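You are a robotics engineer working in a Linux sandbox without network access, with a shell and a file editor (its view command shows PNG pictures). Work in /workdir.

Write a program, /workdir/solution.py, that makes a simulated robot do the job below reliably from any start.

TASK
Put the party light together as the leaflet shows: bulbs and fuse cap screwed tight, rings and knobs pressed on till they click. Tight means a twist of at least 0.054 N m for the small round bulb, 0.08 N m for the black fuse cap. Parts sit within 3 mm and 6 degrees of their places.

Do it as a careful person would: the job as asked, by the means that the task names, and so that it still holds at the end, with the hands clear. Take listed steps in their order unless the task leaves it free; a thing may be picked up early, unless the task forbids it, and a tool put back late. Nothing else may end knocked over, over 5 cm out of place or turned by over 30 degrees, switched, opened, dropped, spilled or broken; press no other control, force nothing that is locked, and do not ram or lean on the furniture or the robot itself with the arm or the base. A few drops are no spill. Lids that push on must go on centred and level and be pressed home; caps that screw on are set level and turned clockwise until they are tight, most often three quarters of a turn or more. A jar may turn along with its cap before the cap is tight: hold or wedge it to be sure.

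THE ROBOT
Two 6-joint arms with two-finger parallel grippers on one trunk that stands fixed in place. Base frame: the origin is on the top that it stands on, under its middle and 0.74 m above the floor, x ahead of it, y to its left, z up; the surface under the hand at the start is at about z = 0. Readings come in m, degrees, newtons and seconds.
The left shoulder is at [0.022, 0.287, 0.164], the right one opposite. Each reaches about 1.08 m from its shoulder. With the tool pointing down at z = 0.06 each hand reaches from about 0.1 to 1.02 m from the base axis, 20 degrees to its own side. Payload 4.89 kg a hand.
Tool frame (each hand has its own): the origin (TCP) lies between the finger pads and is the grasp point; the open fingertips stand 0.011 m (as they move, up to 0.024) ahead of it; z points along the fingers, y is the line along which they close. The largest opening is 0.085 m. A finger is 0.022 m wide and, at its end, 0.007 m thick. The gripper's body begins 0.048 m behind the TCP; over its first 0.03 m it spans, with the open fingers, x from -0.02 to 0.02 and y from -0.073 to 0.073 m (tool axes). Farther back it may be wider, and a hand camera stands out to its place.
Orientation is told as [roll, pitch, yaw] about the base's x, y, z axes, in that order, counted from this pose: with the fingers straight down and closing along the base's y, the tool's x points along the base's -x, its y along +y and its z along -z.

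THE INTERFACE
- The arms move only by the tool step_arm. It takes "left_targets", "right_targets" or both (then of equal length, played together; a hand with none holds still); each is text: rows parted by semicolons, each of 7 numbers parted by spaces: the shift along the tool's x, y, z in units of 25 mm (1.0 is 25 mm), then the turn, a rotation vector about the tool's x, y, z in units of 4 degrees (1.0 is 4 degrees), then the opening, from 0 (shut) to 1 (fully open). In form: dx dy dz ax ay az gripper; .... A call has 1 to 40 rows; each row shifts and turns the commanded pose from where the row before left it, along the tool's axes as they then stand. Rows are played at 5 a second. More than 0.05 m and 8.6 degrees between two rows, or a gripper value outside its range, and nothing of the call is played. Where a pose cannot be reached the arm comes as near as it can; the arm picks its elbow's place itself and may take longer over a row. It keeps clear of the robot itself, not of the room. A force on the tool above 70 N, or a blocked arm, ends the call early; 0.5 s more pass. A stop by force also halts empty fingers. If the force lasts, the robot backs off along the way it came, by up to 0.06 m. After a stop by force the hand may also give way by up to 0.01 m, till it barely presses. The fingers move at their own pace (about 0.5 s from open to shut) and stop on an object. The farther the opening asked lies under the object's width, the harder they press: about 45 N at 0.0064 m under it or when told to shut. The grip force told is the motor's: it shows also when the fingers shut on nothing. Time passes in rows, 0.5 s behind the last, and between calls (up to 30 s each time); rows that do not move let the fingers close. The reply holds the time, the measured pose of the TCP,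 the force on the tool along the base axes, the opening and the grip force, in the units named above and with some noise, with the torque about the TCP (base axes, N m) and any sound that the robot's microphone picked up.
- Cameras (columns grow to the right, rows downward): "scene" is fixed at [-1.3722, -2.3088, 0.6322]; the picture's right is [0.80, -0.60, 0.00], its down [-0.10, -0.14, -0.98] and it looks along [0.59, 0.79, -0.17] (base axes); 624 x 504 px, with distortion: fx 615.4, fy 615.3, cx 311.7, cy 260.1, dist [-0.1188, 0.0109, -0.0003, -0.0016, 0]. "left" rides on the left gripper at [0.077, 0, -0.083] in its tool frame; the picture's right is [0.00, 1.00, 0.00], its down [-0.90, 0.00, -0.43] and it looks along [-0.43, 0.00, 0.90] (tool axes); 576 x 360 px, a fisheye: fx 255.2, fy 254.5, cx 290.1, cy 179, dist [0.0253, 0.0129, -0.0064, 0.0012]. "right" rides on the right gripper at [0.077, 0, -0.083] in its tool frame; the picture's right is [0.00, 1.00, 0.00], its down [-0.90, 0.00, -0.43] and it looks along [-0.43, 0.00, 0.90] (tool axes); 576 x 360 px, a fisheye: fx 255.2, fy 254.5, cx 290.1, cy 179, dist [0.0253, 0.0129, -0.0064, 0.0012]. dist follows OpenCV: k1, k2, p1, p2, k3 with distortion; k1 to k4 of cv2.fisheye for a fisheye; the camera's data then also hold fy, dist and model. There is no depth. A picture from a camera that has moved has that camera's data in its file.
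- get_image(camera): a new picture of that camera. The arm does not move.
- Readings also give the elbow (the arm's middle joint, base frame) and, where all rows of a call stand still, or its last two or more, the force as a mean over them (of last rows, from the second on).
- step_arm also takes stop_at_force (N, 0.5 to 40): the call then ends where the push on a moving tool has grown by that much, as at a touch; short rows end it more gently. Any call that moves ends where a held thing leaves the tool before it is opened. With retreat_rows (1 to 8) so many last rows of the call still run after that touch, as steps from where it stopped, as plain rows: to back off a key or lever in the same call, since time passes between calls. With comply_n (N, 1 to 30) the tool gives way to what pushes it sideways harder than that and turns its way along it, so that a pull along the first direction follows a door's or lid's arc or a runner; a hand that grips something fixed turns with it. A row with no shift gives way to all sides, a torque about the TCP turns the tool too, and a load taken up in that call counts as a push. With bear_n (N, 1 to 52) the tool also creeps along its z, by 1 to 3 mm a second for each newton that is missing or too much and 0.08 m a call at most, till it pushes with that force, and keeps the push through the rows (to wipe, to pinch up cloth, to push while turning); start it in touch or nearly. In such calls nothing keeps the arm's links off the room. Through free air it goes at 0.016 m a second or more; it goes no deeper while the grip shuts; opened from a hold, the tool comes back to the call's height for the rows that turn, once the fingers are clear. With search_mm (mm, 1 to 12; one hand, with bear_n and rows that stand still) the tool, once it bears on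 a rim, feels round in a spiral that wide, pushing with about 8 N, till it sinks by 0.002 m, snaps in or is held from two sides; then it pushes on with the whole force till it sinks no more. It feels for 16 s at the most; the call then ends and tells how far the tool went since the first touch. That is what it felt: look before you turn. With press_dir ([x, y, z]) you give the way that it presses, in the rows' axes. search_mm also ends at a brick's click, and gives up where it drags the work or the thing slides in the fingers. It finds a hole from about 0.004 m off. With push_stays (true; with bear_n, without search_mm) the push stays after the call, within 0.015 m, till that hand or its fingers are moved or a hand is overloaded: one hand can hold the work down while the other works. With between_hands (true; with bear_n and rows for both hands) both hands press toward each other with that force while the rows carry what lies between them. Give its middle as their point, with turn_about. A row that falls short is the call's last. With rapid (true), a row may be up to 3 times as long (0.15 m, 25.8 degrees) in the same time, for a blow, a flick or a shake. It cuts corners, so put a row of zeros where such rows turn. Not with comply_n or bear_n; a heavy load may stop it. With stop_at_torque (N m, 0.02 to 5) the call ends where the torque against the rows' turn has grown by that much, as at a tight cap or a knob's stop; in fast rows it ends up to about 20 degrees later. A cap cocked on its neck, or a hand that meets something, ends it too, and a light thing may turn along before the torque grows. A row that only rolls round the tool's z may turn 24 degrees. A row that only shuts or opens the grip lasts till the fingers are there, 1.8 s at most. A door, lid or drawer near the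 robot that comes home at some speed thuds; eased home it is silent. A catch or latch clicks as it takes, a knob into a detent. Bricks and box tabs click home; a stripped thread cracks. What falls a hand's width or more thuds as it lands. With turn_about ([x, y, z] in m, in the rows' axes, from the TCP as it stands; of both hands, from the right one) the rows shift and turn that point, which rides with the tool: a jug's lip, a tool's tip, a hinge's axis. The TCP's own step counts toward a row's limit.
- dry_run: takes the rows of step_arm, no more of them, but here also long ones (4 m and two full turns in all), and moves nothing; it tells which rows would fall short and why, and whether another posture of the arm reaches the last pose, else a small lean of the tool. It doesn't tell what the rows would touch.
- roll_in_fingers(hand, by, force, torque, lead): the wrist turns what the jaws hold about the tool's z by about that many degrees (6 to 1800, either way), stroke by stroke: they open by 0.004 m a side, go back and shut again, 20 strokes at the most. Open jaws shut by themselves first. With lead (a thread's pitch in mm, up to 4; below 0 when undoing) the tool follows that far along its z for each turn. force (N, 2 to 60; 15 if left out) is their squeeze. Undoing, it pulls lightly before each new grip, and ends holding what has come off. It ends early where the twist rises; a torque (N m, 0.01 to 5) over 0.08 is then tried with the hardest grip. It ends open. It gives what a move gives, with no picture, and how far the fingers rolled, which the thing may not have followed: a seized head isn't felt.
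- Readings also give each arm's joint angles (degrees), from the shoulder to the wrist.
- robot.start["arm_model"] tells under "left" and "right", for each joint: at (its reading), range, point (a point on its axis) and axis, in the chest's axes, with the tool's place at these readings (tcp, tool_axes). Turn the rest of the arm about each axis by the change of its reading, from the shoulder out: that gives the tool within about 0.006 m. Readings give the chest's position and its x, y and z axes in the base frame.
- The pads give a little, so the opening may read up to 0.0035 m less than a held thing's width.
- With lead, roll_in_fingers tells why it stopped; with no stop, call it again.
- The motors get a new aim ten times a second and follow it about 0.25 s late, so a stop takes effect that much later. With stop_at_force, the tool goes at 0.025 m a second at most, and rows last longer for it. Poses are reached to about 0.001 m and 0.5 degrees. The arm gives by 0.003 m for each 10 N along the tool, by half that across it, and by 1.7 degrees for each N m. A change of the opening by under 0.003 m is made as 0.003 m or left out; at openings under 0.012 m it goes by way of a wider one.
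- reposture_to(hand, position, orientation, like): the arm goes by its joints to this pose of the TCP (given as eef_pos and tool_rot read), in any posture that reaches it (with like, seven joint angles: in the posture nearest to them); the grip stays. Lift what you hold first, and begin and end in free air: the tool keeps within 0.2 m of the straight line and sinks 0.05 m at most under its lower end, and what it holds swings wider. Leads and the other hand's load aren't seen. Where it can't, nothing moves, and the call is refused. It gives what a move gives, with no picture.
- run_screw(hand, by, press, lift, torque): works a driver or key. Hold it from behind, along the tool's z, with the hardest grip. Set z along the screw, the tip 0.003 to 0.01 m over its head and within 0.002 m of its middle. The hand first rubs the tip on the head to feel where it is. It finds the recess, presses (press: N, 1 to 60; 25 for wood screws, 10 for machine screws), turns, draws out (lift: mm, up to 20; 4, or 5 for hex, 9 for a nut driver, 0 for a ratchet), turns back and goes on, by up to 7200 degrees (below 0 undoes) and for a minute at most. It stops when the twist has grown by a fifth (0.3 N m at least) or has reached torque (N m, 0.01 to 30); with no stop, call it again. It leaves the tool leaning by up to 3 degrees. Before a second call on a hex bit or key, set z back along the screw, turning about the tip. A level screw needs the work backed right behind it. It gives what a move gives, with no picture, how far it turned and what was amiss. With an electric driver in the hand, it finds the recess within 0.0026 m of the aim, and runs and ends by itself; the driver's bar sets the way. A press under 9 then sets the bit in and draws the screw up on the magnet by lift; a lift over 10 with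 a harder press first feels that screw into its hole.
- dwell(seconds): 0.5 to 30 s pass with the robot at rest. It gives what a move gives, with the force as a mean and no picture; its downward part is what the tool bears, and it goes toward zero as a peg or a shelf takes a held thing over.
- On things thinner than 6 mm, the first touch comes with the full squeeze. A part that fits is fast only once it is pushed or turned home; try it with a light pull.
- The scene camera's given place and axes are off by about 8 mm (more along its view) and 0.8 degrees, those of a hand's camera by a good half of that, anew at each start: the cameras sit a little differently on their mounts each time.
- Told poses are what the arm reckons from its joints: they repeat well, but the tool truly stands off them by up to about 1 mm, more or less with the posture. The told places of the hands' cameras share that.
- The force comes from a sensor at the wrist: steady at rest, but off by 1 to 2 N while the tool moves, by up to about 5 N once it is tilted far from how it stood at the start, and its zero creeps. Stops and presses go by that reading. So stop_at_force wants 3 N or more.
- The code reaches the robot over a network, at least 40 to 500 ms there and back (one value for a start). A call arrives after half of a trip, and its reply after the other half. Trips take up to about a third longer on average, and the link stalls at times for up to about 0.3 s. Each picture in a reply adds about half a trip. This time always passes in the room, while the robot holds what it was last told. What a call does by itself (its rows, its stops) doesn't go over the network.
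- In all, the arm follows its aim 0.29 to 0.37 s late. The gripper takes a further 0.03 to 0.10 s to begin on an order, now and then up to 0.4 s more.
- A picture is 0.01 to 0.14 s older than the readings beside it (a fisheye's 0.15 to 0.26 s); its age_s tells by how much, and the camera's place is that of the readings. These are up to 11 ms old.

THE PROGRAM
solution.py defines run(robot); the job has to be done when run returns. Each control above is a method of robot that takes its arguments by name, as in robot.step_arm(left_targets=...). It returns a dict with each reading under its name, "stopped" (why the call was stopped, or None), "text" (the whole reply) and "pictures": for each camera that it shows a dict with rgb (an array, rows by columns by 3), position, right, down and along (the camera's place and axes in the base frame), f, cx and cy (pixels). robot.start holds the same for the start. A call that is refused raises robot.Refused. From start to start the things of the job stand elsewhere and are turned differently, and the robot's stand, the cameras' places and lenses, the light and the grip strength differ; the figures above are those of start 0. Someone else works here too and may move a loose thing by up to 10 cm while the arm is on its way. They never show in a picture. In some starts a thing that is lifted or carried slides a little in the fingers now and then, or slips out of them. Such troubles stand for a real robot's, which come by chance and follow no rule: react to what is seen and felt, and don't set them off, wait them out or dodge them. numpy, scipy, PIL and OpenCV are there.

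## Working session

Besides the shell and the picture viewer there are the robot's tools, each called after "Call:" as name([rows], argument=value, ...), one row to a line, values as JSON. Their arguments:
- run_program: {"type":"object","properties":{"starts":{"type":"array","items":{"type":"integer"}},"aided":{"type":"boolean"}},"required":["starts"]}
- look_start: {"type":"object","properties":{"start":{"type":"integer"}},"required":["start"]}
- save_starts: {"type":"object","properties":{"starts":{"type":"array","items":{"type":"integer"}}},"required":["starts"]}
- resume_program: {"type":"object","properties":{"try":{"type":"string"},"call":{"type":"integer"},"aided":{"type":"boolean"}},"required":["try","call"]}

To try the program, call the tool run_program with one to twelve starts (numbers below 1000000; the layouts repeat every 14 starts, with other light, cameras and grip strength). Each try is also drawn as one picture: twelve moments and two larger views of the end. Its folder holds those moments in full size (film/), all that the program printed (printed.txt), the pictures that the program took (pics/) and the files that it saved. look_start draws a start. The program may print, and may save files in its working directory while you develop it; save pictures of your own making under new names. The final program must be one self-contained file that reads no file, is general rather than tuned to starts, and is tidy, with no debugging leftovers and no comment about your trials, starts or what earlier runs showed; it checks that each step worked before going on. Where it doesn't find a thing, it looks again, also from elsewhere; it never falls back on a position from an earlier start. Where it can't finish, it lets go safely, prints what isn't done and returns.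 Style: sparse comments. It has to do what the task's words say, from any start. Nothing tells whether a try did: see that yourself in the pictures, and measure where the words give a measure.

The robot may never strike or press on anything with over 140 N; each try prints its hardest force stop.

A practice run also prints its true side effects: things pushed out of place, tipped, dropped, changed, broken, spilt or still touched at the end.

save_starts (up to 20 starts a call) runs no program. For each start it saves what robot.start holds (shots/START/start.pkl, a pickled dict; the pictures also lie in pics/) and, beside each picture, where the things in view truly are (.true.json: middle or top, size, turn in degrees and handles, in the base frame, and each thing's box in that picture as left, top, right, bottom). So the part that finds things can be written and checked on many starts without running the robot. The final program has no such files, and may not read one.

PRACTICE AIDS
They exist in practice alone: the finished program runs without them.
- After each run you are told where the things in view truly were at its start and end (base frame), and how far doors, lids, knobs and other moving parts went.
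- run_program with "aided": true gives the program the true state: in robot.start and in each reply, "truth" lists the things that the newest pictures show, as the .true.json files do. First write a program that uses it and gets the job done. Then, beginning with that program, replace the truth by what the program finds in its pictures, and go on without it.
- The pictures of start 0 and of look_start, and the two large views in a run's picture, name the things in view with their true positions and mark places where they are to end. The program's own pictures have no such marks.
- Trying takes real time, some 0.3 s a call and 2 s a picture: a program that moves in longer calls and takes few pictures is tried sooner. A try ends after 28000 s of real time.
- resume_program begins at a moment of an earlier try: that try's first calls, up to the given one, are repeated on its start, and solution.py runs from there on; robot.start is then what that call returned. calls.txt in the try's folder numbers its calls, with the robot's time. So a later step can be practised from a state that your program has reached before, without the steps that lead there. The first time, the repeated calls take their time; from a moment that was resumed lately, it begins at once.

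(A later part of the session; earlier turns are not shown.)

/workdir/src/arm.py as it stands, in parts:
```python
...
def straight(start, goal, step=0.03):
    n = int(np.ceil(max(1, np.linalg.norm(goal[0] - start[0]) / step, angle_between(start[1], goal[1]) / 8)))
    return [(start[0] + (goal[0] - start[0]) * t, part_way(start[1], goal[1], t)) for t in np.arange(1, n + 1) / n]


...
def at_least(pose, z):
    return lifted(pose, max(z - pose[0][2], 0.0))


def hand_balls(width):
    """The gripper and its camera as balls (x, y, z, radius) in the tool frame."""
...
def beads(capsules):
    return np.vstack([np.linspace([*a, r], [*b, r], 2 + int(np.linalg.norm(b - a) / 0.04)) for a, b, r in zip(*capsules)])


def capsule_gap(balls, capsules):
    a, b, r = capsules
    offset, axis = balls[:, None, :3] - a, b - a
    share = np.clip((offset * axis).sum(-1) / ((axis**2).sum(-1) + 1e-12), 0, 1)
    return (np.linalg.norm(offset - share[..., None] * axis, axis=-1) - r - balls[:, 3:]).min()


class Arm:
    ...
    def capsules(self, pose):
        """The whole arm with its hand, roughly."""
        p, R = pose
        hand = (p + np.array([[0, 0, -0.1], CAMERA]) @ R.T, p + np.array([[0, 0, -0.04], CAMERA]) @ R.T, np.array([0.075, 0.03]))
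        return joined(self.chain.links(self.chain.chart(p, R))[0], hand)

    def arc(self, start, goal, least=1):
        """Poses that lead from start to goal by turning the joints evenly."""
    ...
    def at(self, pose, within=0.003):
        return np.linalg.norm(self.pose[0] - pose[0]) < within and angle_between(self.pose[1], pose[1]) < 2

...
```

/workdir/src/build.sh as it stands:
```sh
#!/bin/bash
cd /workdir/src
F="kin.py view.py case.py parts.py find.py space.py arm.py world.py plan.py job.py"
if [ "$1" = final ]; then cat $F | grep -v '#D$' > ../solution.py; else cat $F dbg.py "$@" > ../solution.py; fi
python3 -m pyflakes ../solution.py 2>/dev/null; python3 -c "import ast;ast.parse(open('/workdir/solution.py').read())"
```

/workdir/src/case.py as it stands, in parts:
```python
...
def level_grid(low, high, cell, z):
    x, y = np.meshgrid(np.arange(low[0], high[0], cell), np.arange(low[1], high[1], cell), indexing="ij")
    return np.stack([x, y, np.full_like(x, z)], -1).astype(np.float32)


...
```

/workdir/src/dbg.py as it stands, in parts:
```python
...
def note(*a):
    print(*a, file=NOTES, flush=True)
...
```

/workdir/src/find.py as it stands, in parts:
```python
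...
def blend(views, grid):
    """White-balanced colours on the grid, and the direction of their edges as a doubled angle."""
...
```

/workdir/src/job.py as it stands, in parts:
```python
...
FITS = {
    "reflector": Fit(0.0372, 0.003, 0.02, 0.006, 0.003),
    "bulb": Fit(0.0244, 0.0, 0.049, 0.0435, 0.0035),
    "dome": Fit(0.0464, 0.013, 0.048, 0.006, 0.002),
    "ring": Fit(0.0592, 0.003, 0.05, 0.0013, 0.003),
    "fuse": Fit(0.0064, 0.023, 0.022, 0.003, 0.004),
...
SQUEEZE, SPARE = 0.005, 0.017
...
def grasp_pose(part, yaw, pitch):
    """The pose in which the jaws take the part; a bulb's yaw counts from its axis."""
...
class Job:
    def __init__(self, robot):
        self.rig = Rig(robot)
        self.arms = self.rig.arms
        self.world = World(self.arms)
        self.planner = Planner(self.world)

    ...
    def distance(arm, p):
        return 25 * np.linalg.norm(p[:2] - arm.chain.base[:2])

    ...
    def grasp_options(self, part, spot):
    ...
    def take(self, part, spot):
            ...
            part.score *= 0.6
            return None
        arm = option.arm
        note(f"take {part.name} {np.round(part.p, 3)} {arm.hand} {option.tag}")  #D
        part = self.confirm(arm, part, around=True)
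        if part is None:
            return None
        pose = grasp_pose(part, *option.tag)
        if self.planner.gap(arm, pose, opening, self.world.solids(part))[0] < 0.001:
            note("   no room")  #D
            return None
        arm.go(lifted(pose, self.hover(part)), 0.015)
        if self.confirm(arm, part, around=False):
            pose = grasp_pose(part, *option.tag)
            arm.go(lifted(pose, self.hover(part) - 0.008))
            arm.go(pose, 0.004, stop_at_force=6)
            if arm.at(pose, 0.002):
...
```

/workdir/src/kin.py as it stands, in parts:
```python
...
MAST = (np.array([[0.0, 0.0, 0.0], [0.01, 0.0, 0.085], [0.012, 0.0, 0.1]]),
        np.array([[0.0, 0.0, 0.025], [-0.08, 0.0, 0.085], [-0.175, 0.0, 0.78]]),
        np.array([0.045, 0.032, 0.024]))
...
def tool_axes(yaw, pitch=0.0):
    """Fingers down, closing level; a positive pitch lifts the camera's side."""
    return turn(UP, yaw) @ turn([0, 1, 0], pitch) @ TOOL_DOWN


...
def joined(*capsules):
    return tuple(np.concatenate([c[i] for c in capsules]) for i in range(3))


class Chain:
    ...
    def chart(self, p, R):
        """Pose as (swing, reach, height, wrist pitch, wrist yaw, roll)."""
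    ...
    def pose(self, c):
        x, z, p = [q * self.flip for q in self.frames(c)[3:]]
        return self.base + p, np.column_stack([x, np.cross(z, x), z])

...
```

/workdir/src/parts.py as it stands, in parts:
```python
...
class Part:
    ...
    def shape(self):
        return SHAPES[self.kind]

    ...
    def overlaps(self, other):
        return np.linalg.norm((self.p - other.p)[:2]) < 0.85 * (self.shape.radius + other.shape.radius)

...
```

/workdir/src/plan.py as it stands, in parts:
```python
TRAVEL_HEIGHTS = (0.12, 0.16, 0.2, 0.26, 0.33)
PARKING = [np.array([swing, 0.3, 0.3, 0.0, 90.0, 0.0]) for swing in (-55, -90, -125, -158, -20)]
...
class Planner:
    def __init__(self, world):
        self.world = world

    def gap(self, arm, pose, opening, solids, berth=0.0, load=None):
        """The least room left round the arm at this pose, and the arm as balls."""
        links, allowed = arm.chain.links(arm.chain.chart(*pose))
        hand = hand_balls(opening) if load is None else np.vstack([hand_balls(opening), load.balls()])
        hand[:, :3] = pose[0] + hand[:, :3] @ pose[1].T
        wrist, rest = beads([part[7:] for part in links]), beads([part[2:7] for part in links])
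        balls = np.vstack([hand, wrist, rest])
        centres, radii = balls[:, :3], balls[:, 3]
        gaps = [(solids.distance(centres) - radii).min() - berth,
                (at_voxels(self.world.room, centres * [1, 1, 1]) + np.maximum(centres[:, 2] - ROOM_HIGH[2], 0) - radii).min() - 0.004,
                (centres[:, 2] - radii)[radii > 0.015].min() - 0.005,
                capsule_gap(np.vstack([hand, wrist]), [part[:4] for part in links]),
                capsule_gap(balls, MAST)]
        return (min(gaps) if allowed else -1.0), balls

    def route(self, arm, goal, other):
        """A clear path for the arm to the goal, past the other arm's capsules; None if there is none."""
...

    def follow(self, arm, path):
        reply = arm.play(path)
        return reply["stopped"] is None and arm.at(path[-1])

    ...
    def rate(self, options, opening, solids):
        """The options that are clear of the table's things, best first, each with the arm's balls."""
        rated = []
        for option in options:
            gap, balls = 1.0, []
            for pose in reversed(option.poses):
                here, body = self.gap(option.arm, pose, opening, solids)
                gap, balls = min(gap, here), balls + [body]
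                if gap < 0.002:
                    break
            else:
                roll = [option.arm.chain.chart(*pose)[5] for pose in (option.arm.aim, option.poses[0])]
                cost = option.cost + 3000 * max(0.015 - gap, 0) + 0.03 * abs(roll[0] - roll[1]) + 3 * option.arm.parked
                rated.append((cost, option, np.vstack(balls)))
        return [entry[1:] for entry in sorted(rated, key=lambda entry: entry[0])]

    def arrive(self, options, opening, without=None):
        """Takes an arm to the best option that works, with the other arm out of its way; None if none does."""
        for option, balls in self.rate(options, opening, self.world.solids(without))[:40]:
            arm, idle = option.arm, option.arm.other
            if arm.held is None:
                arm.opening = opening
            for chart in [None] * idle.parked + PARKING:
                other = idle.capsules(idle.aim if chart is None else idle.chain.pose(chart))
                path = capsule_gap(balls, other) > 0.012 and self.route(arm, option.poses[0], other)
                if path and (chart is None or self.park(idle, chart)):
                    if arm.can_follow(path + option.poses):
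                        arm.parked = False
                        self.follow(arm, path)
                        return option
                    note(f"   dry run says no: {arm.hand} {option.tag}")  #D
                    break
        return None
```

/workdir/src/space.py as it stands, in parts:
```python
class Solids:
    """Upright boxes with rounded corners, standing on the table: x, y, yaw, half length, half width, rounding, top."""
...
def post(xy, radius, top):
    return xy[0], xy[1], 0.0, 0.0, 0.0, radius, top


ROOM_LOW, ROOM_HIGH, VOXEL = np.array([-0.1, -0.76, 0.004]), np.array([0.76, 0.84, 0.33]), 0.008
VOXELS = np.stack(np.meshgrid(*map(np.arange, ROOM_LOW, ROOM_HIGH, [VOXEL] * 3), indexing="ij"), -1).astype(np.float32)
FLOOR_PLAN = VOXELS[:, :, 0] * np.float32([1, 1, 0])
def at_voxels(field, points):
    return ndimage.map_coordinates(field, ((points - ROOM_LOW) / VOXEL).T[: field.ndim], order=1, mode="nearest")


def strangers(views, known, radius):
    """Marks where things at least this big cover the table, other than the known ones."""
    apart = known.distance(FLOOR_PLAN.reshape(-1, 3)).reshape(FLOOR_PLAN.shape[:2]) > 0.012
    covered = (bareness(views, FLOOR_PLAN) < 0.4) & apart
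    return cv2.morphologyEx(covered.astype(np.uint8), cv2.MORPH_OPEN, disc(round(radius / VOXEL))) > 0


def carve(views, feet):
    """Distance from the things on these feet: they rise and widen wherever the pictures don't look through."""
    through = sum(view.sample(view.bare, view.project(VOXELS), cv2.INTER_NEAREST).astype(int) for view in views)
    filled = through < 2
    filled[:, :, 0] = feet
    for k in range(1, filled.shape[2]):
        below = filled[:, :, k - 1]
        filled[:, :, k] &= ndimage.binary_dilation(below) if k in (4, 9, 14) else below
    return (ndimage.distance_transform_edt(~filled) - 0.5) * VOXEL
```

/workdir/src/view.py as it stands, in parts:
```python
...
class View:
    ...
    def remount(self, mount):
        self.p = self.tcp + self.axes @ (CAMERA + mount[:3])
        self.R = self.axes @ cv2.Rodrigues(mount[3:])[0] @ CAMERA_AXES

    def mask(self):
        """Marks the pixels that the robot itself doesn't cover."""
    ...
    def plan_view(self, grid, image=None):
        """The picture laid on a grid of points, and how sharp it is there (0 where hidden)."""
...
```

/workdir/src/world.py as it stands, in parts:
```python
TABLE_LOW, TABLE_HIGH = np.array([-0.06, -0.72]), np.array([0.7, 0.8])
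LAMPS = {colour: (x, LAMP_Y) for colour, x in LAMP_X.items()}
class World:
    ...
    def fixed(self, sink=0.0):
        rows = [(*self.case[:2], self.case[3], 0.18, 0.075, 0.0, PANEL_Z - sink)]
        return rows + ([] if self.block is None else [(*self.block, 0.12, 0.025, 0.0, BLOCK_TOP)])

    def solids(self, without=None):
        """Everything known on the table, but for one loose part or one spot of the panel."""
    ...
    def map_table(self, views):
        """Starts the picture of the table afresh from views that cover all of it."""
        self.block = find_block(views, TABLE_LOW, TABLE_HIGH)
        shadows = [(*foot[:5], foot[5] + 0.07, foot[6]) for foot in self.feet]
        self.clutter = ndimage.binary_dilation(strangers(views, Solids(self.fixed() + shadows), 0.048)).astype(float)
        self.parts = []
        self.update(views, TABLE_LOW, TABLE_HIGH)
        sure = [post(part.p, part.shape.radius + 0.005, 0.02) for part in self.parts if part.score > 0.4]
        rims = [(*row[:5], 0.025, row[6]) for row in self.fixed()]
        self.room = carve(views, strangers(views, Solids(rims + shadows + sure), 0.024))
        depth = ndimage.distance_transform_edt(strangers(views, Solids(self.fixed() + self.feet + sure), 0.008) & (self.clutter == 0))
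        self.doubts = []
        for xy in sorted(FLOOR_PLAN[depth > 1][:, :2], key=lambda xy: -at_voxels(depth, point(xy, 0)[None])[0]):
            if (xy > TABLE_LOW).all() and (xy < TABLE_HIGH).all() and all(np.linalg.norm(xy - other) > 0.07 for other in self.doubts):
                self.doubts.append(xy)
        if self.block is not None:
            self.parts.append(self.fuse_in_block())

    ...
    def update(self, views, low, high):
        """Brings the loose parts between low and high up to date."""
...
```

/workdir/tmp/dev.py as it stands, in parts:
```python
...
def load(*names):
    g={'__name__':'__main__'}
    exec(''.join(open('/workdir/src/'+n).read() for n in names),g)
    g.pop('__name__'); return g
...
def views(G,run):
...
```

```bash
cd /workdir/tmp; cat > off.py <<'EOF'
from dev import *
import time,warnings,types
warnings.simplefilter('ignore')
G=load('kin.py','view.py','case.py','parts.py','find.py','space.py','arm.py','world.py','plan.py','job.py'); globals().update(G)
G['note']=lambda *a:None
M=pickle.load(open('mounts.pkl','rb'))
def make(s):
    st=pickle.load(open('/workdir/shots/0/start.pkl','rb'))
    job=Job(types.SimpleNamespace(start=st))
    V=views(G,f'008_start{s}')
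    for h in V:
        for v in V[h]: v.remount(M[s,h][0]); v.mask()
    job.world.case=M[s,'left'][1]; job.world.map_table(V['left']+V['right'])
    for a,side in zip(job.arms,(1,-1)): a.aim=(np.array([0.26,0.17*side,0.3]),tool_axes(0))
    return job
def first(job,options,opening,without):
    P=job.planner; rated=P.rate(options,opening,job.world.solids(without))
    for n,(o,balls) in enumerate(rated[:40]):
        idle=o.arm.other; o.arm.opening=opening
        for k,ch in enumerate(PARKING):
            other=idle.capsules(idle.chain.pose(ch))
            if capsule_gap(balls,other)>0.012 and P.route(o.arm,o.poses[0],other):
                g=min(P.gap(o.arm,p,opening,job.world.solids(without))[0] for p in o.poses)
                return o,n,k,g,len(rated)
    return None,0,0,0,len(rated)
if __name__=='__main__':
  for s in map(int,sys.argv[1:]):
    job=make(s); t0=time.time(); out=[]
    for p in job.world.parts:
        if p.score<0.3: continue
        o,n,k,g,m=first(job,job.grasp_options(p,LAMPS['green']),FITS[p.kind].width+SPARE,p)
        if o is None or n or k or g<0.008 or o.cost>28: out.append(f"{p.kind[:4]}({p.p[0]:.2f},{p.p[1]:.2f}):"+(f"NONE/{m}" if o is None else f"{o.arm.hand[0]}{o.tag}c{o.cost:.0f}n{n}k{k}g{g*1000:.0f}"))
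    print(s,'doubts',len(job.world.doubts),'%.0fs'%(time.time()-t0),' '.join(out),flush=True)
EOF
(timeout 560 python3 off.py 0 1 2 3 4 5 > a.txt 2>&1 &  timeout 560 python3 off.py 6 7 8 9 10 11 > b.txt 2>&1; wait); cat a.txt b.txt
```

```text
0 doubts 21 6s dome(0.40,0.28):l(30, 0)c159n0k0g25 dome(0.31,0.27):l(-135, -15)c177n0k0g18 dome(0.01,0.20):NONE/0 knob(0.39,-0.34):r(-30, 0)c159n0k0g34 knob(0.40,-0.26):r(-30, 0)c159n0k0g24 cap(0.29,-0.26):r(-15, 25)c182n0k0g17 dome(0.19,0.35):l(0, 33)c187n0k0g15 ring(0.16,0.04):NONE/0 refl(0.22,0.22):l(30, 33)c189n0k0g10 refl(0.15,0.11):NONE/0 bulb(0.34,-0.24):r(-180, 12)c120n0k0g12 bulb(0.21,-0.04):NONE/0 ring(0.04,-0.30):NONE/0 ring(0.12,-0.08):NONE/0 ring(0.36,-0.50):r(-75, 0)c158n0k0g37 bulb(0.16,-0.32):NONE/0 refl(0.30,0.43):l(75, 12)c168n0k0g35 refl(0.35,0.36):l(45, 0)c157n0k0g16 fuse(0.23,-0.44):r(0, 12)c166n0k0g9
1 doubts 23 8s knob(0.08,-0.22):l(-45, 0)c16n0k1g29 cap(0.54,-0.15):NONE/0 bulb(0.60,-0.15):NONE/0 refl(0.12,0.31):l(-75, 33)c36n0k0g16 bulb(0.25,-0.15):l(0, 40)c15n0k1g20 ring(0.30,-0.33):l(-30, 0)c20n0k3g36 refl(0.19,0.39):l(-165, -25)c33n0k0g17 ring(0.57,-0.23):NONE/0 cap(0.04,0.20):l(-180, 40)c46n0k0g3 refl(0.41,0.59):NONE/0 fuse(0.16,-0.26):l(-45, 0)c17n0k2g11
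2 doubts 21 9s dome(0.26,0.38):r(45, 0)c21n0k3g45 dome(0.12,0.23):r(45, 0)c16n0k2g45 refl(0.23,0.24):r(45, 0)c17n0k2g35 ring(0.13,-0.57):r(-75, 25)c29n0k0g20 bulb(0.36,-0.28):r(-165, 0)c123n0k0g12 bulb(0.55,-0.32):r(-45, 0)c158n4k0g11 ring(0.45,-0.10):NONE/0 refl(0.42,0.40):r(-15, -15)c43n0k0g16
3 doubts 19 7s dome(0.35,0.45):r(-105, 12)c35n0k0g15 dome(0.42,0.31):r(30, -15)c41n0k0g20 knob(0.13,-0.28):r(60, 25)c29n0k0g19 dome(0.18,0.34):r(30, 0)c19n1k3g45 bulb(0.20,0.04):r(0, 0)c112n0k0g20 refl(0.23,0.46):r(105, -15)c43n9k3g32 dome(0.06,0.12):r(45, 12)c25n0k1g26 refl(0.29,0.34):r(30, 0)c20n0k3g35 cap(0.37,0.47):l(60, 12)c170n0k0g3 refl(0.16,0.53):l(45, 25)c179n15k0g16 refl(0.14,0.15):r(45, 0)c14n0k1g20
4 doubts 20 8s dome(0.42,0.57):l(15, -15)c30n0k0g25 cap(0.05,-0.21):l(-45, 0)c16n0k1g31 bulb(0.44,-0.06):l(0, 0)c115n0k0g27 bulb(0.23,-0.36):l(0, 33)c27n0k2g13 bulb(0.43,0.15):l(-165, 12)c138n0k0g16 bulb(0.05,-0.13):l(0, 33)c21n0k1g18 fuse(0.25,-0.29):l(-45, 0)c18n0k2g11
5 doubts 20 7s dome(0.43,0.44):r(30, -15)c43n0k0g20 knob(0.14,-0.31):r(-120, -25)c33n0k0g28 dome(0.20,0.54):l(-165, -15)c175n14k0g45 dome(0.42,0.67):l(15, -15)c181n0k0g23 bulb(0.56,-0.23):r(0, 0)c113n0k0g14 bulb(0.35,-0.34):r(-180, 0)c108n0k0g37 refl(0.30,0.56):r(-75, 33)c58n0k3g32 refl(0.15,0.32):r(0, 0)c19n2k3g35 refl(0.25,0.66):l(105, 0)c158n0k0g35 refl(0.44,0.26):r(165, 25)c45n0k0g18 bulb(0.09,-0.00):r(135, 0)c155n0k0g3
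6 doubts 17 6s dome(0.36,0.41):l(45, 0)c157n0k0g38 dome(0.42,0.51):l(30, -15)c179n0k0g18 dome(0.33,0.58):l(90, 0)c158n0k0g45 knob(0.57,-0.27):r(-15, -15)c183n0k0g21 dome(0.18,0.51):l(30, 25)c179n0k0g24 knob(0.08,-0.12):NONE/0 ring(0.45,0.08):l(30, 12)c175n0k0g6 refl(0.18,0.42):l(-15, 33)c186n0k0g14 bulb(0.48,-0.20):r(0, 0)c262n0k0g25 ring(0.44,-0.12):r(-30, 12)c174n0k0g15 refl(0.18,0.11):NONE/0 ring(0.38,-0.23):r(-30, 0)c159n0k0g15 bulb(0.37,-0.15):r(-180, 12)c272n0k0g12 ring(0.33,-0.37):r(-45, 0)c157n0k0g37 bulb(0.17,0.03):NONE/0 refl(0.18,0.19):NONE/0 refl(0.07,0.31):NONE/0 bulb(0.15,-0.31):r(-150, 40)c324n0k0g3 cap(0.11,-0.20):NONE/0 fuse(0.24,-0.28):r(-45, 25)c181n0k0g13
7 doubts 18 6s cap(0.41,-0.18):r(-15, 0)c161n0k0g15 dome(0.37,0.22):l(15, 12)c171n0k0g21 dome(0.36,0.33):l(30, 0)c158n0k0g28 knob(0.35,-0.26):r(-30, 12)c170n0k0g33 knob(0.34,-0.37):r(-45, 0)c157n0k0g19 dome(0.29,0.23):l(30, 25)c183n0k0g16 dome(0.43,0.44):l(-15, -15)c179n0k0g12 ring(0.51,-0.26):r(-30, 0)c162n0k0g37 ring(0.25,-0.44):r(-180, -15)c175n0k0g30 bulb(0.30,-0.18):r(150, 25)c314n0k0g16 bulb(0.39,-0.39):r(0, 40)c158n0k0g12 bulb(0.34,-0.50):r(-180, 0)c257n0k0g37 refl(0.22,0.17):l(30, 40)c197n0k0g8 ring(0.53,-0.38):r(-45, 0)c162n0k0g24 refl(0.20,0.39):l(165, -25)c183n0k0g21 refl(0.44,0.37):l(45, -15)c180n0k0g3 ring(0.03,-0.10):NONE/0 refl(0.18,0.47):l(-150, -25)c183n0k0g21 fuse(0.22,-0.34):r(0, 25)c180n0k0g13
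8 doubts 20 9s dome(0.02,0.15):r(45, 12)c26n0k1g41 dome(0.40,0.47):r(60, -15)c44n0k0g15 dome(0.22,0.41):r(0, 12)c33n25k3g46 bulb(0.14,-0.04):r(-180, 0)c110n0k0g24 refl(0.27,0.30):r(30, 0)c19n0k3g32 fuse(0.18,-0.45):r(15, 25)c28n0k0g11
9 doubts 19 9s dome(0.42,0.60):l(15, -15)c30n0k0g23 refl(0.43,0.46):l(0, -15)c29n0k0g21 bulb(0.10,0.16):r(0, 33)c22n1k2g31 refl(0.11,0.23):r(45, 0)c16n0k1g35 bulb(0.07,0.09):l(0, 0)c108n0k0g31 refl(0.17,0.38):l(-45, 33)c36n37k0g16 ring(0.06,0.01):l(-165, -15)c30n0k0g8
10 doubts 19 8s cap(0.31,-0.42):l(-60, 0)c22n0k3g19 knob(0.17,-0.44):l(-150, -25)c52n27k3g35 dome(0.04,0.29):l(75, -25)c33n0k0g16 bulb(0.07,-0.27):l(0, 40)c17n0k1g20 bulb(0.30,-0.27):NONE/0 ring(0.52,-0.18):l(-15, -15)c39n0k0g18 refl(0.22,0.36):l(-30, 25)c29n0k0g15 bulb(0.32,-0.37):l(0, 0)c121n0k3g15 bulb(0.27,-0.24):NONE/0 bulb(0.27,-0.29):NONE/0 fuse(0.23,-0.34):l(-45, 0)c19n0k3g11
11 doubts 18 8s dome(0.32,0.49):r(75, -15)c44n2k3g46 dome(0.14,0.27):r(45, 0)c17n0k2g43 refl(0.03,0.28):r(60, 0)c18n0k2g28 refl(0.20,0.48):r(120, -25)c53n17k3g30 refl(0.45,0.26):r(120, 12)c32n0k0g17
```

```bash
cd /workdir/tmp; cat > t.py <<'EOF'
from off import *
def terms(job,arm,pose,opening,solids):
    links, allowed = arm.chain.links(arm.chain.chart(*pose))
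    hand = hand_balls(opening); hand[:, :3] = pose[0] + hand[:, :3] @ pose[1].T
    wrist, rest = beads([part[7:] for part in links]), beads([part[2:7] for part in links])
    balls = np.vstack([hand, wrist, rest]); c,r=balls[:,:3],balls[:,3]
    room=at_voxels(job.world.room,c)+np.maximum(c[:,2]-ROOM_HIGH[2],0)-r
    return allowed,'solid %.0f room %.0f at %s own %.0f mast %.0f'%((solids.distance(c)-r).min()*1000,room.min()*1000,np.round(balls[room.argmin()],2),capsule_gap(np.vstack([hand, wrist]), [part[:4] for part in links])*1000,capsule_gap(balls,MAST)*1000)
out=[]
for s,xy in ((0,(0.16,0.04)),(6,(0.18,0.11)),(1,(0.54,-0.15)),(2,(0.45,-0.10))):
    job=make(s)
    p=min(job.world.parts,key=lambda p:np.linalg.norm(p.p[:2]-xy))
    for a in job.arms: print(s,a.hand,terms(job,a,grasp_pose(p,0,0),0.06,job.world.solids(p)))
    H=((job.world.room<0)*VOXELS[...,2]).max(2); im=cv2.applyColorMap((H/0.33*255).astype(np.uint8),cv2.COLORMAP_JET); im[H==0]=200
    im[job.world.clutter>0]//=2
    im=cv2.resize(im,None,fx=3,fy=3,interpolation=cv2.INTER_NEAREST)
    for d in job.world.doubts: cv2.circle(im,(int((d[1]-ROOM_LOW[1])/VOXEL*3),int((d[0]-ROOM_LOW[0])/VOXEL*3)),3,(255,0,255),-1)
    for q in job.world.parts: cv2.circle(im,(int((q.p[1]-ROOM_LOW[1])/VOXEL*3),int((q.p[0]-ROOM_LOW[0])/VOXEL*3)),int(q.shape.radius/VOXEL*3),(0,0,0),1)
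    out.append(im[::-1,::-1])
cv2.imwrite('m1.png',np.vstack([np.hstack(out[:2]),np.hstack(out[2:])]))
EOF
python3 t.py
```

```text
0 left (np.True_, 'solid 18 room -64 at [-0.07  0.33  0.16  0.06] own 157 mast 28')
0 right (np.True_, 'solid 18 room -64 at [-0.08 -0.34  0.16  0.06] own 207 mast 28')
6 left (np.True_, 'solid 18 room -51 at [-0.05  0.31  0.16  0.06] own 105 mast 86')
6 right (np.True_, 'solid 18 room -64 at [-0.08 -0.35  0.16  0.06] own 251 mast 86')
1 left (np.True_, 'solid 20 room -44 at [0.55 0.01 0.27 0.04] own 290 mast 180')
1 right (np.True_, 'solid 20 room -29 at [ 0.54 -0.11  0.09  0.02] own 258 mast 185')
2 left (np.True_, 'solid 21 room -55 at [-0.04  0.3   0.16  0.06] own 288 mast 185')
2 right (np.True_, 'solid 21 room -18 at [ 0.45 -0.1   0.16  0.04] own 233 mast 192')
```

View /workdir/tmp/m1.png

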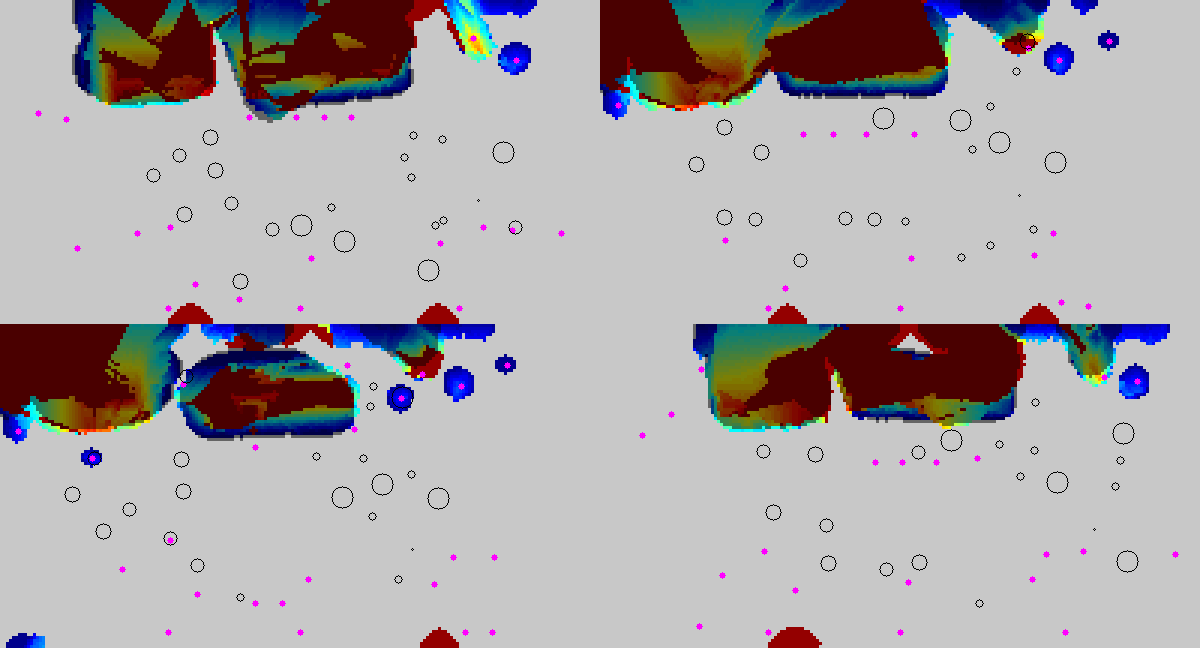

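```bash
cd /workdir/src; python3 - <<'EOF'
w=open('world.py').read()
a=w.index('        shadows = ['); b=w.index('        if self.block is not None:\n            self.parts.append')
w=w[:a]+'''        shadows = [(*foot[:5], foot[5] + 0.07, foot[6]) for foot in self.feet] + [(-0.1, 0, 0, 0.15, 0.6, 0, 0.1)]
        self.clutter = ndimage.binary_dilation(strangers(views, Solids(self.fixed() + shadows), 0.048)).astype(float)
        self.parts = []
        self.update(views, TABLE_LOW, TABLE_HIGH)
        known = [(*row[:5], 0.02, row[6]) for row in self.fixed()]
        known += [post(part.p, part.shape.radius + 0.005, 0.02) for part in self.parts]
        self.room = carve(views, strangers(views, Solids(known + shadows), 0.024))
        depth = ndimage.distance_transform_edt(strangers(views, Solids(known + self.feet), 0.008) & (self.clutter == 0))
        spots = FLOOR_PLAN[depth > 1][np.argsort(-depth[depth > 1]), :2]
        self.doubts = []
        for xy in [part.p[:2] for part in self.parts if part.score < 0.45][::-1] + list(spots):
            if (xy > TABLE_LOW).all() and (xy < TABLE_HIGH).all() and all(np.linalg.norm(xy - other) > 0.07 for other in self.doubts):
                self.doubts.append(xy)
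'''+w[b:]
open('world.py','w').write(w)
p=open('plan.py').read()
a=p.index('    def gap('); b=p.index('    def follow(')
p=p[:a]+'''    def gaps(self, arm, pose, opening, solids, load=None):
        """The room left at this pose to the known things and to everything else, and the arm as balls."""
        links, allowed = arm.chain.links(arm.chain.chart(*pose))
        hand = hand_balls(opening) if load is None else np.vstack([hand_balls(opening), load.balls()])
        hand[:, :3] = pose[0] + hand[:, :3] @ pose[1].T
        wrist, rest = beads([part[7:] for part in links]), beads([part[2:7] for part in links])
        balls = np.vstack([hand, wrist, rest])
        centres, radii = balls[:, :3], balls[:, 3]
        others = [(at_voxels(self.world.room, centres) + np.maximum(centres[:, 2] - ROOM_HIGH[2], 0) - radii).min() + 0.004,
                  (centres[:, 2] - radii)[radii > 0.015].min() - 0.005,
                  capsule_gap(np.vstack([hand, wrist]), [part[:4] for part in links]), capsule_gap(balls, MAST)]
        return (solids.distance(centres) - radii).min(), min(others) if allowed else -1.0, balls

    def route(self, arm, goal, other):
        """A clear path for the arm to the goal, past the other arm's capsules; None if there is none."""
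        solids, opening, chain = self.world.solids(), max(arm.width, arm.opening), arm.chain

        def gaps(pose, load=None):
            known, others, balls = self.gaps(arm, pose, opening, solids, load)
            return np.array([known, min(others, capsule_gap(balls, other) - 0.005)])

        least = np.min([gaps(arm.aim), gaps(goal), [0.005, 0.014]], 0) - 0.004
        for reach in (None, 0.33, 0.5):
            for z in TRAVEL_HEIGHTS:
                ends = at_least(arm.aim, z), at_least(goal, z)
                charts = [chain.chart(*pose) for pose in ends]
                stops = [ends[0], *(chain.pose([c[0], reach, c[2], 0.0, 90.0, c[5]]) for c in charts if reach), ends[1]]
                level = [pose for a, b in zip(stops, stops[1:]) for pose in arm.arc(a, b)]
                up, down = straight(arm.aim, ends[0]), straight(ends[1], goal)
                if all((gaps(pose, arm.held) > [0.015, least[1]]).all() for pose in level[::-1]) and \\
                        all((gaps(pose) > least).all() for pose in up + down):
                    return up + level + down
        return None

'''+p[b:]
p=p.replace('''                here, body = self.gap(option.arm, pose, opening, solids)
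                gap, balls = min(gap, here), balls + [body]''','''                *here, body = self.gaps(option.arm, pose, opening, solids)
                gap, balls = min(gap, *here), balls + [body]''')
open('plan.py','w').write(p)
j=open('job.py').read()
j=j.replace("if self.planner.gap(arm, pose, opening, self.world.solids(part))[0] < 0.001:","if self.planner.gaps(arm, pose, opening, self.world.solids(part))[0] < 0.001:")
open('job.py','w').write(j)
o=open('../tmp/off.py').read()
o=o.replace("P.gap(o.arm,p,opening,job.world.solids(without))[0]","min(P.gaps(o.arm,p,opening,job.world.solids(without))[:2])").replace("or n or k or g<0.008 or o.cost>28","or n>3 or g<0.008 or o.cost>40")
open('../tmp/off.py','w').write(o)
EOF
cd ../tmp; (timeout 560 python3 off.py 0 1 2 3 4 5 > a.txt 2>&1 &  timeout 560 python3 off.py 6 7 8 9 10 11 > b.txt 2>&1; wait); cat a.txt b.txt | cut -c1-600
```

```text
0 doubts 18 7s bulb(0.34,-0.24):r(-180, 0)c108n0k0g12 bulb(0.16,-0.32):l(-135, 0)c164n0k2g6 fuse(0.23,-0.44):r(0, 12)c16n8k0g9
1 doubts 22 7s cap(0.54,-0.15):r(-120, 40)c54n0k0g3 bulb(0.60,-0.15):r(-135, 40)c200n0k0g3 refl(0.12,0.31):r(90, 0)c18n5k2g31 refl(0.19,0.39):r(120, 0)c20n10k3g32 cap(0.04,0.20):r(-15, 0)c15n0k1g3
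2 doubts 17 7s bulb(0.36,-0.28):r(-165, 0)c123n0k0g12 bulb(0.55,-0.32):r(-180, 0)c113n0k0g6 ring(0.45,-0.10):NONE/0
3 doubts 20 8s bulb(0.20,0.04):l(0, 0)c110n0k0g20 cap(0.37,0.47):l(60, 12)c20n0k0g3 fuse(0.22,-0.40):r(-165, -15)c24n22k0g12
4 doubts 18 7s bulb(0.44,-0.06):r(0, 0)c113n0k0g27 bulb(0.43,0.15):l(-165, 12)c138n0k0g16
5 doubts 15 7s bulb(0.56,-0.23):r(0, 0)c113n0k0g22 bulb(0.09,-0.00):r(135, 0)c155n0k0g3
6 doubts 13 7s refl(0.18,0.42):l(-15, 33)c36n21k0g14 bulb(0.48,-0.20):r(0, 0)c112n0k0g25 refl(0.07,0.31):NONE/145 bulb(0.15,-0.31):l(-180, 0)c119n6k2g37
7 doubts 17 7s ring(0.25,-0.44):r(-180, -15)c25n22k0g30 bulb(0.34,-0.50):r(-180, 0)c107n3k0g37 refl(0.44,0.37):l(45, -15)c30n0k0g4
8 doubts 15 8s dome(0.22,0.41):l(0, 25)c29n23k0g22
9 doubts 16 7s bulb(0.07,0.09):l(0, 0)c108n0k0g31 refl(0.17,0.38):l(-45, 33)c36n37k0g16 ring(0.06,0.01):l(-165, -15)c30n0k0g8
10 doubts 16 7s knob(0.17,-0.44):r(15, 33)c36n7k0g17 bulb(0.30,-0.27):NONE/0 bulb(0.32,-0.37):r(0, 33)c14n0k0g7 bulb(0.27,-0.24):NONE/0 bulb(0.27,-0.29):NONE/0
11 doubts 13 8s 
```

```bash
cd /workdir/tmp; cat > t.py <<'EOF'
from off import *
out=[]
for s,xy in ((2,(0.45,-0.10)),(1,(0.57,-0.15)),(10,(0.29,-0.27)),(7,(0.44,0.37))):
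    job=make(s); V=views(G,f'008_start{s}')
    for h in V:
        for v in V[h]: v.remount(M[s,h][0]); v.mask()
    V=V['left']+V['right']
    g=level_grid(np.array(xy)-0.12,np.array(xy)+0.12,0.0007,0.005)
    im=np.clip(blend(V,g)[0]*180,0,255).astype(np.uint8)[...,::-1].copy()
    for z,col in ((0.004,(255,0,0)),(0.05,(0,255,0)),(0.12,(0,255,255)),(0.2,(0,0,255))):
        d=at_voxels(job.world.room,(g*[1,1,0]+[0,0,z]).reshape(-1,3)).reshape(g.shape[:2])
        cv2.drawContours(im,cv2.findContours((d<0).astype(np.uint8),cv2.RETR_LIST,cv2.CHAIN_APPROX_NONE)[0],-1,col,1)
    for q in job.world.parts:
        u=(q.p[:2]-g[0,0,:2])/0.0007; cv2.circle(im,(int(u[1]),int(u[0])),int(q.shape.radius/0.0007),(255,0,255),1)
    out.append(im[:342,:342][::-1,::-1])
cv2.imwrite('m1.png',np.hstack(out))
EOF
python3 t.py
```

```text
(no output)
```

View /workdir/tmp/m1.png

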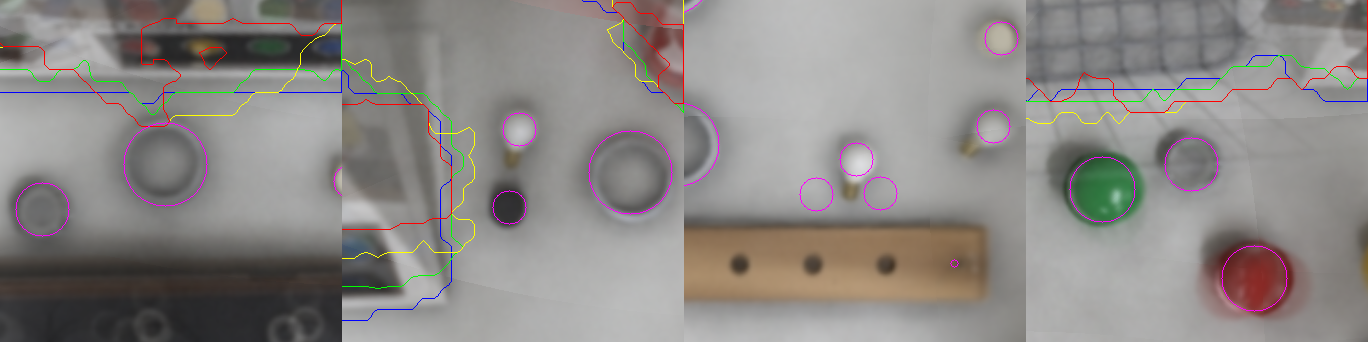

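```bash
cd /workdir/tmp; cat > t.py <<'EOF'
from off import *
s=7; job=make(s); V=views(G,f'008_start{s}')
for h in V:
    for v in V[h]: v.remount(M[s,h][0]); v.mask()
V=[V['left'][i] for i in (1,2,7,8,9)]
out=[]
for z in (0.0,0.06,0.09,0.12,0.15,0.18):
    g=level_grid((0.42,0.36),(0.58,0.62),0.0006,z); acc=0;W=1e-6
    for v in V:
        im,w=v.plan_view(g); w=(w>0.1)*1.0; acc=acc+im*w[...,None]; W=W+w
    im=np.clip((acc/W[...,None]-60)*2,0,255).astype(np.uint8)[...,::-1].copy()
    d=at_voxels(job.world.room,(g*[1,1,0]+[0,0,0.004]).reshape(-1,3)).reshape(g.shape[:2])
    cv2.drawContours(im,cv2.findContours((d<0).astype(np.uint8),cv2.RETR_LIST,cv2.CHAIN_APPROX_NONE)[0],-1,(255,0,0),1)
    im=im[::-1,::-1].copy(); cv2.putText(im,str(z),(3,14),0,0.5,(0,0,255)); out.append(im)
cv2.imwrite('m1.png',np.vstack([np.hstack(out[:3]),np.hstack(out[3:])]))
EOF
python3 t.py
```

```text
(no output)
```

View /workdir/tmp/m1.png

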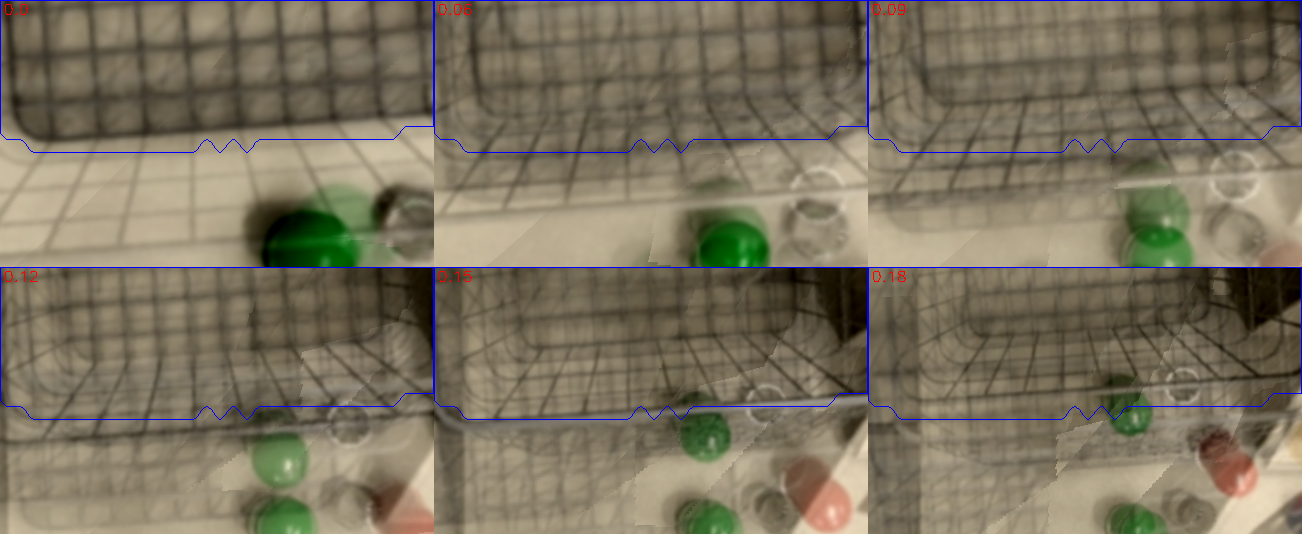

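```bash
cd /workdir/src; python3 - <<'EOF'
s=open('space.py').read()
s=s.replace("if k in (4, 9, 14) else below","if k == 8 else below").replace("they rise and widen wherever","they rise, a little wider, wherever")
open('space.py','w').write(s)
p=open('parts.py').read()
p=p.replace('''        return np.linalg.norm((self.p - other.p)[:2]) < 0.85 * (self.shape.radius + other.shape.radius)''','''        return any(np.linalg.norm((a - b)[:2]) < 0.85 * (a[3] + b[3]) for a in self.balls() for b in other.balls())''')
open('parts.py','w').write(p)
p=open('plan.py').read()
p=p.replace("capsule_gap(balls, MAST)]","capsule_gap(balls, self.pillars[arm])]")
p=p.replace('''    def __init__(self, world):
        self.world = world
''','''    def __init__(self, world, arms):
        self.world = world
        self.pillars = {arm: joined(MAST, [part[:2] for part in arm.other.capsules(arm.other.aim)]) for arm in arms}
''')
p=p.replace("self.world.solids(without))[:40]:","self.world.solids(without))[:80]:")
open('plan.py','w').write(p)
j=open('job.py').read()
j=j.replace("Planner(self.world)","Planner(self.world, self.arms)")
open('job.py','w').write(j)
EOF
./build.sh; cd ../tmp; (timeout 560 python3 off.py 0 1 2 5 > a.txt 2>&1 &  timeout 560 python3 off.py 6 7 10 > b.txt 2>&1; wait); cat a.txt b.txt | cut -c1-600
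```

```text
0 doubts 17 9s bulb(0.34,-0.24):r(-180, 0)c108n0k0g12 bulb(0.16,-0.32):r(0, 40)c4n0k0g7 fuse(0.23,-0.44):r(0, 12)c16n6k0g9
1 doubts 22 8s cap(0.54,-0.15):r(-150, 40)c54n0k0g9 bulb(0.60,-0.15):r(-135, 33)c193n0k0g7 cap(0.04,0.20):r(-15, 0)c15n0k1g3
2 doubts 17 8s bulb(0.36,-0.28):r(-165, 0)c123n0k0g12 bulb(0.55,-0.32):r(-180, 12)c125n0k0g15 ring(0.45,-0.10):r(135, 25)c38n0k0g5
5 doubts 16 8s bulb(0.56,-0.23):r(0, 0)c113n0k0g27
6 doubts 13 8s bulb(0.48,-0.20):r(-15, 33)c35n0k0g2 refl(0.07,0.31):r(75, -15)c38n4k1g20 bulb(0.15,-0.31):l(-180, 0)c119n4k2g18
7 doubts 17 8s ring(0.25,-0.44):r(-180, -15)c25n22k0g30 bulb(0.34,-0.50):r(-180, 0)c107n3k0g37
10 doubts 16 8s bulb(0.32,-0.37):r(0, 33)c14n0k0g7
```

Call:
run_program(starts=[9,8])

```text
start 9: the program crashed; ended at 58 s after 39 calls; force stops 0; side effects: none; picture: runs/019_start9/film.png
truly, at the start (base frame, m): party light case middle [0.305, 0.14, 0.039], turned -90.0 degrees; lamp reflector middle [0.294, 0.515, 0.007], turned -39.0 degrees; red lamp dome middle [0.422, 0.6, 0.026], turned 69.0 degrees; lamp reflector middle [0.428, 0.461, 0.007], turned 104.0 degrees; yellow lamp dome middle [0.333, 0.408, 0.026], turned -70.0 degrees; lamp reflector middle [0.112, 0.232, 0.007], turned -29.0 degrees; green lamp dome middle [0.131, 0.578, 0.026], turned -80.0 degrees; lamp reflector middle [0.17, 0.385, 0.007], turned 73.0 degrees; blue lamp dome middle [0.442, 0.277, 0.026], turned 95.0 degrees; cartridge fuse middle [0.216, -0.309, 0.021], turned -91.0 degrees; small round bulb middle [0.096, 0.153, 0.01], turned 177.0 degrees; chrome dome ring middle [0.585, -0.135, 0.007], turned 73.0 degrees; small round bulb middle [0.335, -0.27, 0.01], turned 148.0 degrees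; chrome dome ring middle [0.452, -0.129, 0.007], turned -122.0 degrees; small round bulb middle [0.071, 0.093, 0.01], turned -23.0 degrees; chrome dome ring middle [0.328, -0.125, 0.007], turned -154.0 degrees
truly, at the end (base frame, m): party light case middle [0.305, 0.14, 0.039], turned -90.0 degrees; lamp reflector middle [0.294, 0.515, 0.007], turned -39.0 degrees; red lamp dome middle [0.422, 0.6, 0.026], turned 69.0 degrees; lamp reflector middle [0.428, 0.461, 0.007], turned 104.0 degrees; yellow lamp dome middle [0.333, 0.408, 0.026], turned -70.0 degrees; lamp reflector middle [0.112, 0.232, 0.007], turned -29.0 degrees; green lamp dome middle [0.131, 0.578, 0.026], turned -80.0 degrees; lamp reflector middle [0.17, 0.385, 0.007], turned 73.0 degrees; blue lamp dome middle [0.442, 0.277, 0.026], turned 95.0 degrees; cartridge fuse middle [0.216, -0.309, 0.021], turned -91.0 degrees; small round bulb middle [0.096, 0.153, 0.01], turned 177.0 degrees; chrome dome ring middle [0.585, -0.135, 0.007], turned 73.0 degrees; small round bulb middle [0.335, -0.27, 0.01], turned 148.0 degrees; chrome dome ring middle [0.452, -0.129, 0.007], turned -122.0 degrees; small round bulb middle [0.071, 0.093, 0.01], turned -23.0 degrees; chrome dome ring middle [0.328, -0.125, 0.007], turned -154.0 degrees
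Traceback (most recent call last):
  File "solution.py", line 1449, in run
    job.calibrate_closely(arm, views[arm])
    ~~~~~~~~~~~~~~~~~~~~~^^^^^^^^^^^^^^^^^
  File "solution.py", line 1148, in calibrate_closely
    if self.planner.arrive(options, 0.085):
       ~~~~~~~~~~~~~~~~~~~^^^^^^^^^^^^^^^^
  File "solution.py", line 1047, in arrive
    for chart in [None] * idle.parked + PARKING:
                 ~~~~~~~^~~~~~~~~~~~~
TypeError: can't multiply sequence by non-int of type 'numpy.bool'

start 8: the program crashed; ended at 72 s after 39 calls; force stops 0; side effects: none; picture: runs/019_start8/film.png
truly, at the start (base frame, m): party light case middle [0.288, -0.012, 0.039], turned -92.0 degrees; lamp reflector middle [0.399, 0.306, 0.007], turned -175.0 degrees; red lamp dome middle [0.399, 0.474, 0.026], turned 86.0 degrees; lamp reflector middle [0.266, 0.304, 0.007], turned 178.0 degrees; yellow lamp dome middle [0.019, 0.151, 0.026], turned -148.0 degrees; lamp reflector middle [0.306, 0.224, 0.007], turned -150.0 degrees; green lamp dome middle [0.215, 0.411, 0.026], turned 98.0 degrees; lamp reflector middle [0.155, 0.089, 0.007], turned 123.0 degrees; blue lamp dome middle [0.434, 0.014, 0.026], turned -166.0 degrees; cartridge fuse middle [0.183, -0.446, 0.021], turned -81.0 degrees; small round bulb middle [0.384, -0.432, 0.01], turned -175.0 degrees; chrome dome ring middle [0.307, -0.266, 0.007], turned -91.0 degrees; small round bulb middle [0.272, -0.436, 0.01], turned 51.0 degrees; chrome dome ring middle [0.503, -0.286, 0.007], turned -80.0 degrees; small round bulb middle [0.137, -0.029, 0.01], turned -10.0 degrees; chrome dome ring middle [0.41, -0.26, 0.007], turned -82.0 degrees
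truly, at the end (base frame, m): party light case middle [0.288, -0.012, 0.039], turned -92.0 degrees; lamp reflector middle [0.399, 0.306, 0.007], turned -175.0 degrees; red lamp dome middle [0.399, 0.474, 0.026], turned 86.0 degrees; lamp reflector middle [0.266, 0.304, 0.007], turned 178.0 degrees; yellow lamp dome middle [0.019, 0.151, 0.026], turned -148.0 degrees; lamp reflector middle [0.306, 0.224, 0.007], turned -150.0 degrees; green lamp dome middle [0.215, 0.411, 0.026], turned 98.0 degrees; lamp reflector middle [0.155, 0.089, 0.007], turned 123.0 degrees; blue lamp dome middle [0.434, 0.014, 0.026], turned -166.0 degrees; cartridge fuse middle [0.183, -0.446, 0.021], turned -81.0 degrees; small round bulb middle [0.384, -0.432, 0.01], turned -175.0 degrees; chrome dome ring middle [0.307, -0.266, 0.007], turned -91.0 degrees; small round bulb middle [0.272, -0.436, 0.01], turned 51.0 degrees; chrome dome ring middle [0.503, -0.286, 0.007], turned -80.0 degrees; small round bulb middle [0.137, -0.029, 0.01], turned -10.0 degrees; chrome dome ring middle [0.41, -0.26, 0.007], turned -82.0 degrees
Traceback (most recent call last):
  File "solution.py", line 1449, in run
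    job.calibrate_closely(arm, views[arm])
    ~~~~~~~~~~~~~~~~~~~~~^^^^^^^^^^^^^^^^^
  File "solution.py", line 1148, in calibrate_closely
    if self.planner.arrive(options, 0.085):
       ~~~~~~~~~~~~~~~~~~~^^^^^^^^^^^^^^^^
  File "solution.py", line 1047, in arrive
    for chart in [None] * idle.parked + PARKING:
                 ~~~~~~~^~~~~~~~~~~~~
TypeError: can't multiply sequence by non-int of type 'numpy.bool'
```

```bash
cd /workdir/src; sed -i 's/        return np.linalg.norm(self.pose\[0\] - pose\[0\]) < within and angle_between(self.pose\[1\], pose\[1\]) < 2/        return bool(np.linalg.norm(self.pose[0] - pose[0]) < within and angle_between(self.pose[1], pose[1]) < 2)/' arm.py
sed -i 's/for chart in \[None\] \* idle.parked + PARKING:/for chart in [None, *PARKING] if idle.parked else PARKING:/' plan.py
cat >> dbg.py <<'EOF'
_run = run
def run(robot):
    import traceback
    try: _run(robot)
    except Exception:
        note(traceback.format_exc()); print('CRASH', traceback.format_exc().splitlines()[-1])
EOF
./build.sh; cat ../runs/019_start9/notes.txt
```

```text
calibration left [   -0.3     1.9     3.1     1.3     1.5     1.4   305.3   140.3    58.1 -1569.6   811.2]
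calibration right [    0.9    -0.      4.2    -1.1    -2.6     3.8   304.9   140.6    58.1 -1570.9   851.1]
blue dome(0.44,0.28)0.98 red dome(0.42,0.60)0.95 knob(0.56,-0.23)0.89 yellow dome(0.33,0.41)0.86 bulb(0.34,-0.26)0.86 knob(0.15,0.04)0.85 reflector(0.43,0.46)0.84 cap(0.43,-0.00)0.84 ring(0.58,-0.13)0.83 green dome(0.13,0.58)0.83 bulb(0.41,-0.24)0.78 ring(0.45,-0.13)0.76 ring(0.50,-0.32)0.75 ring(0.33,-0.12)0.66 reflector(0.11,0.23)0.66 bulb(0.07,0.09)0.60 bulb(0.09,0.16)0.56 reflector(0.17,0.38)0.46 reflector(0.30,0.52)0.40 reflector(0.52,0.75)0.26 fuse(0.22,-0.31)0.50 doubts 15
   pic 22
```

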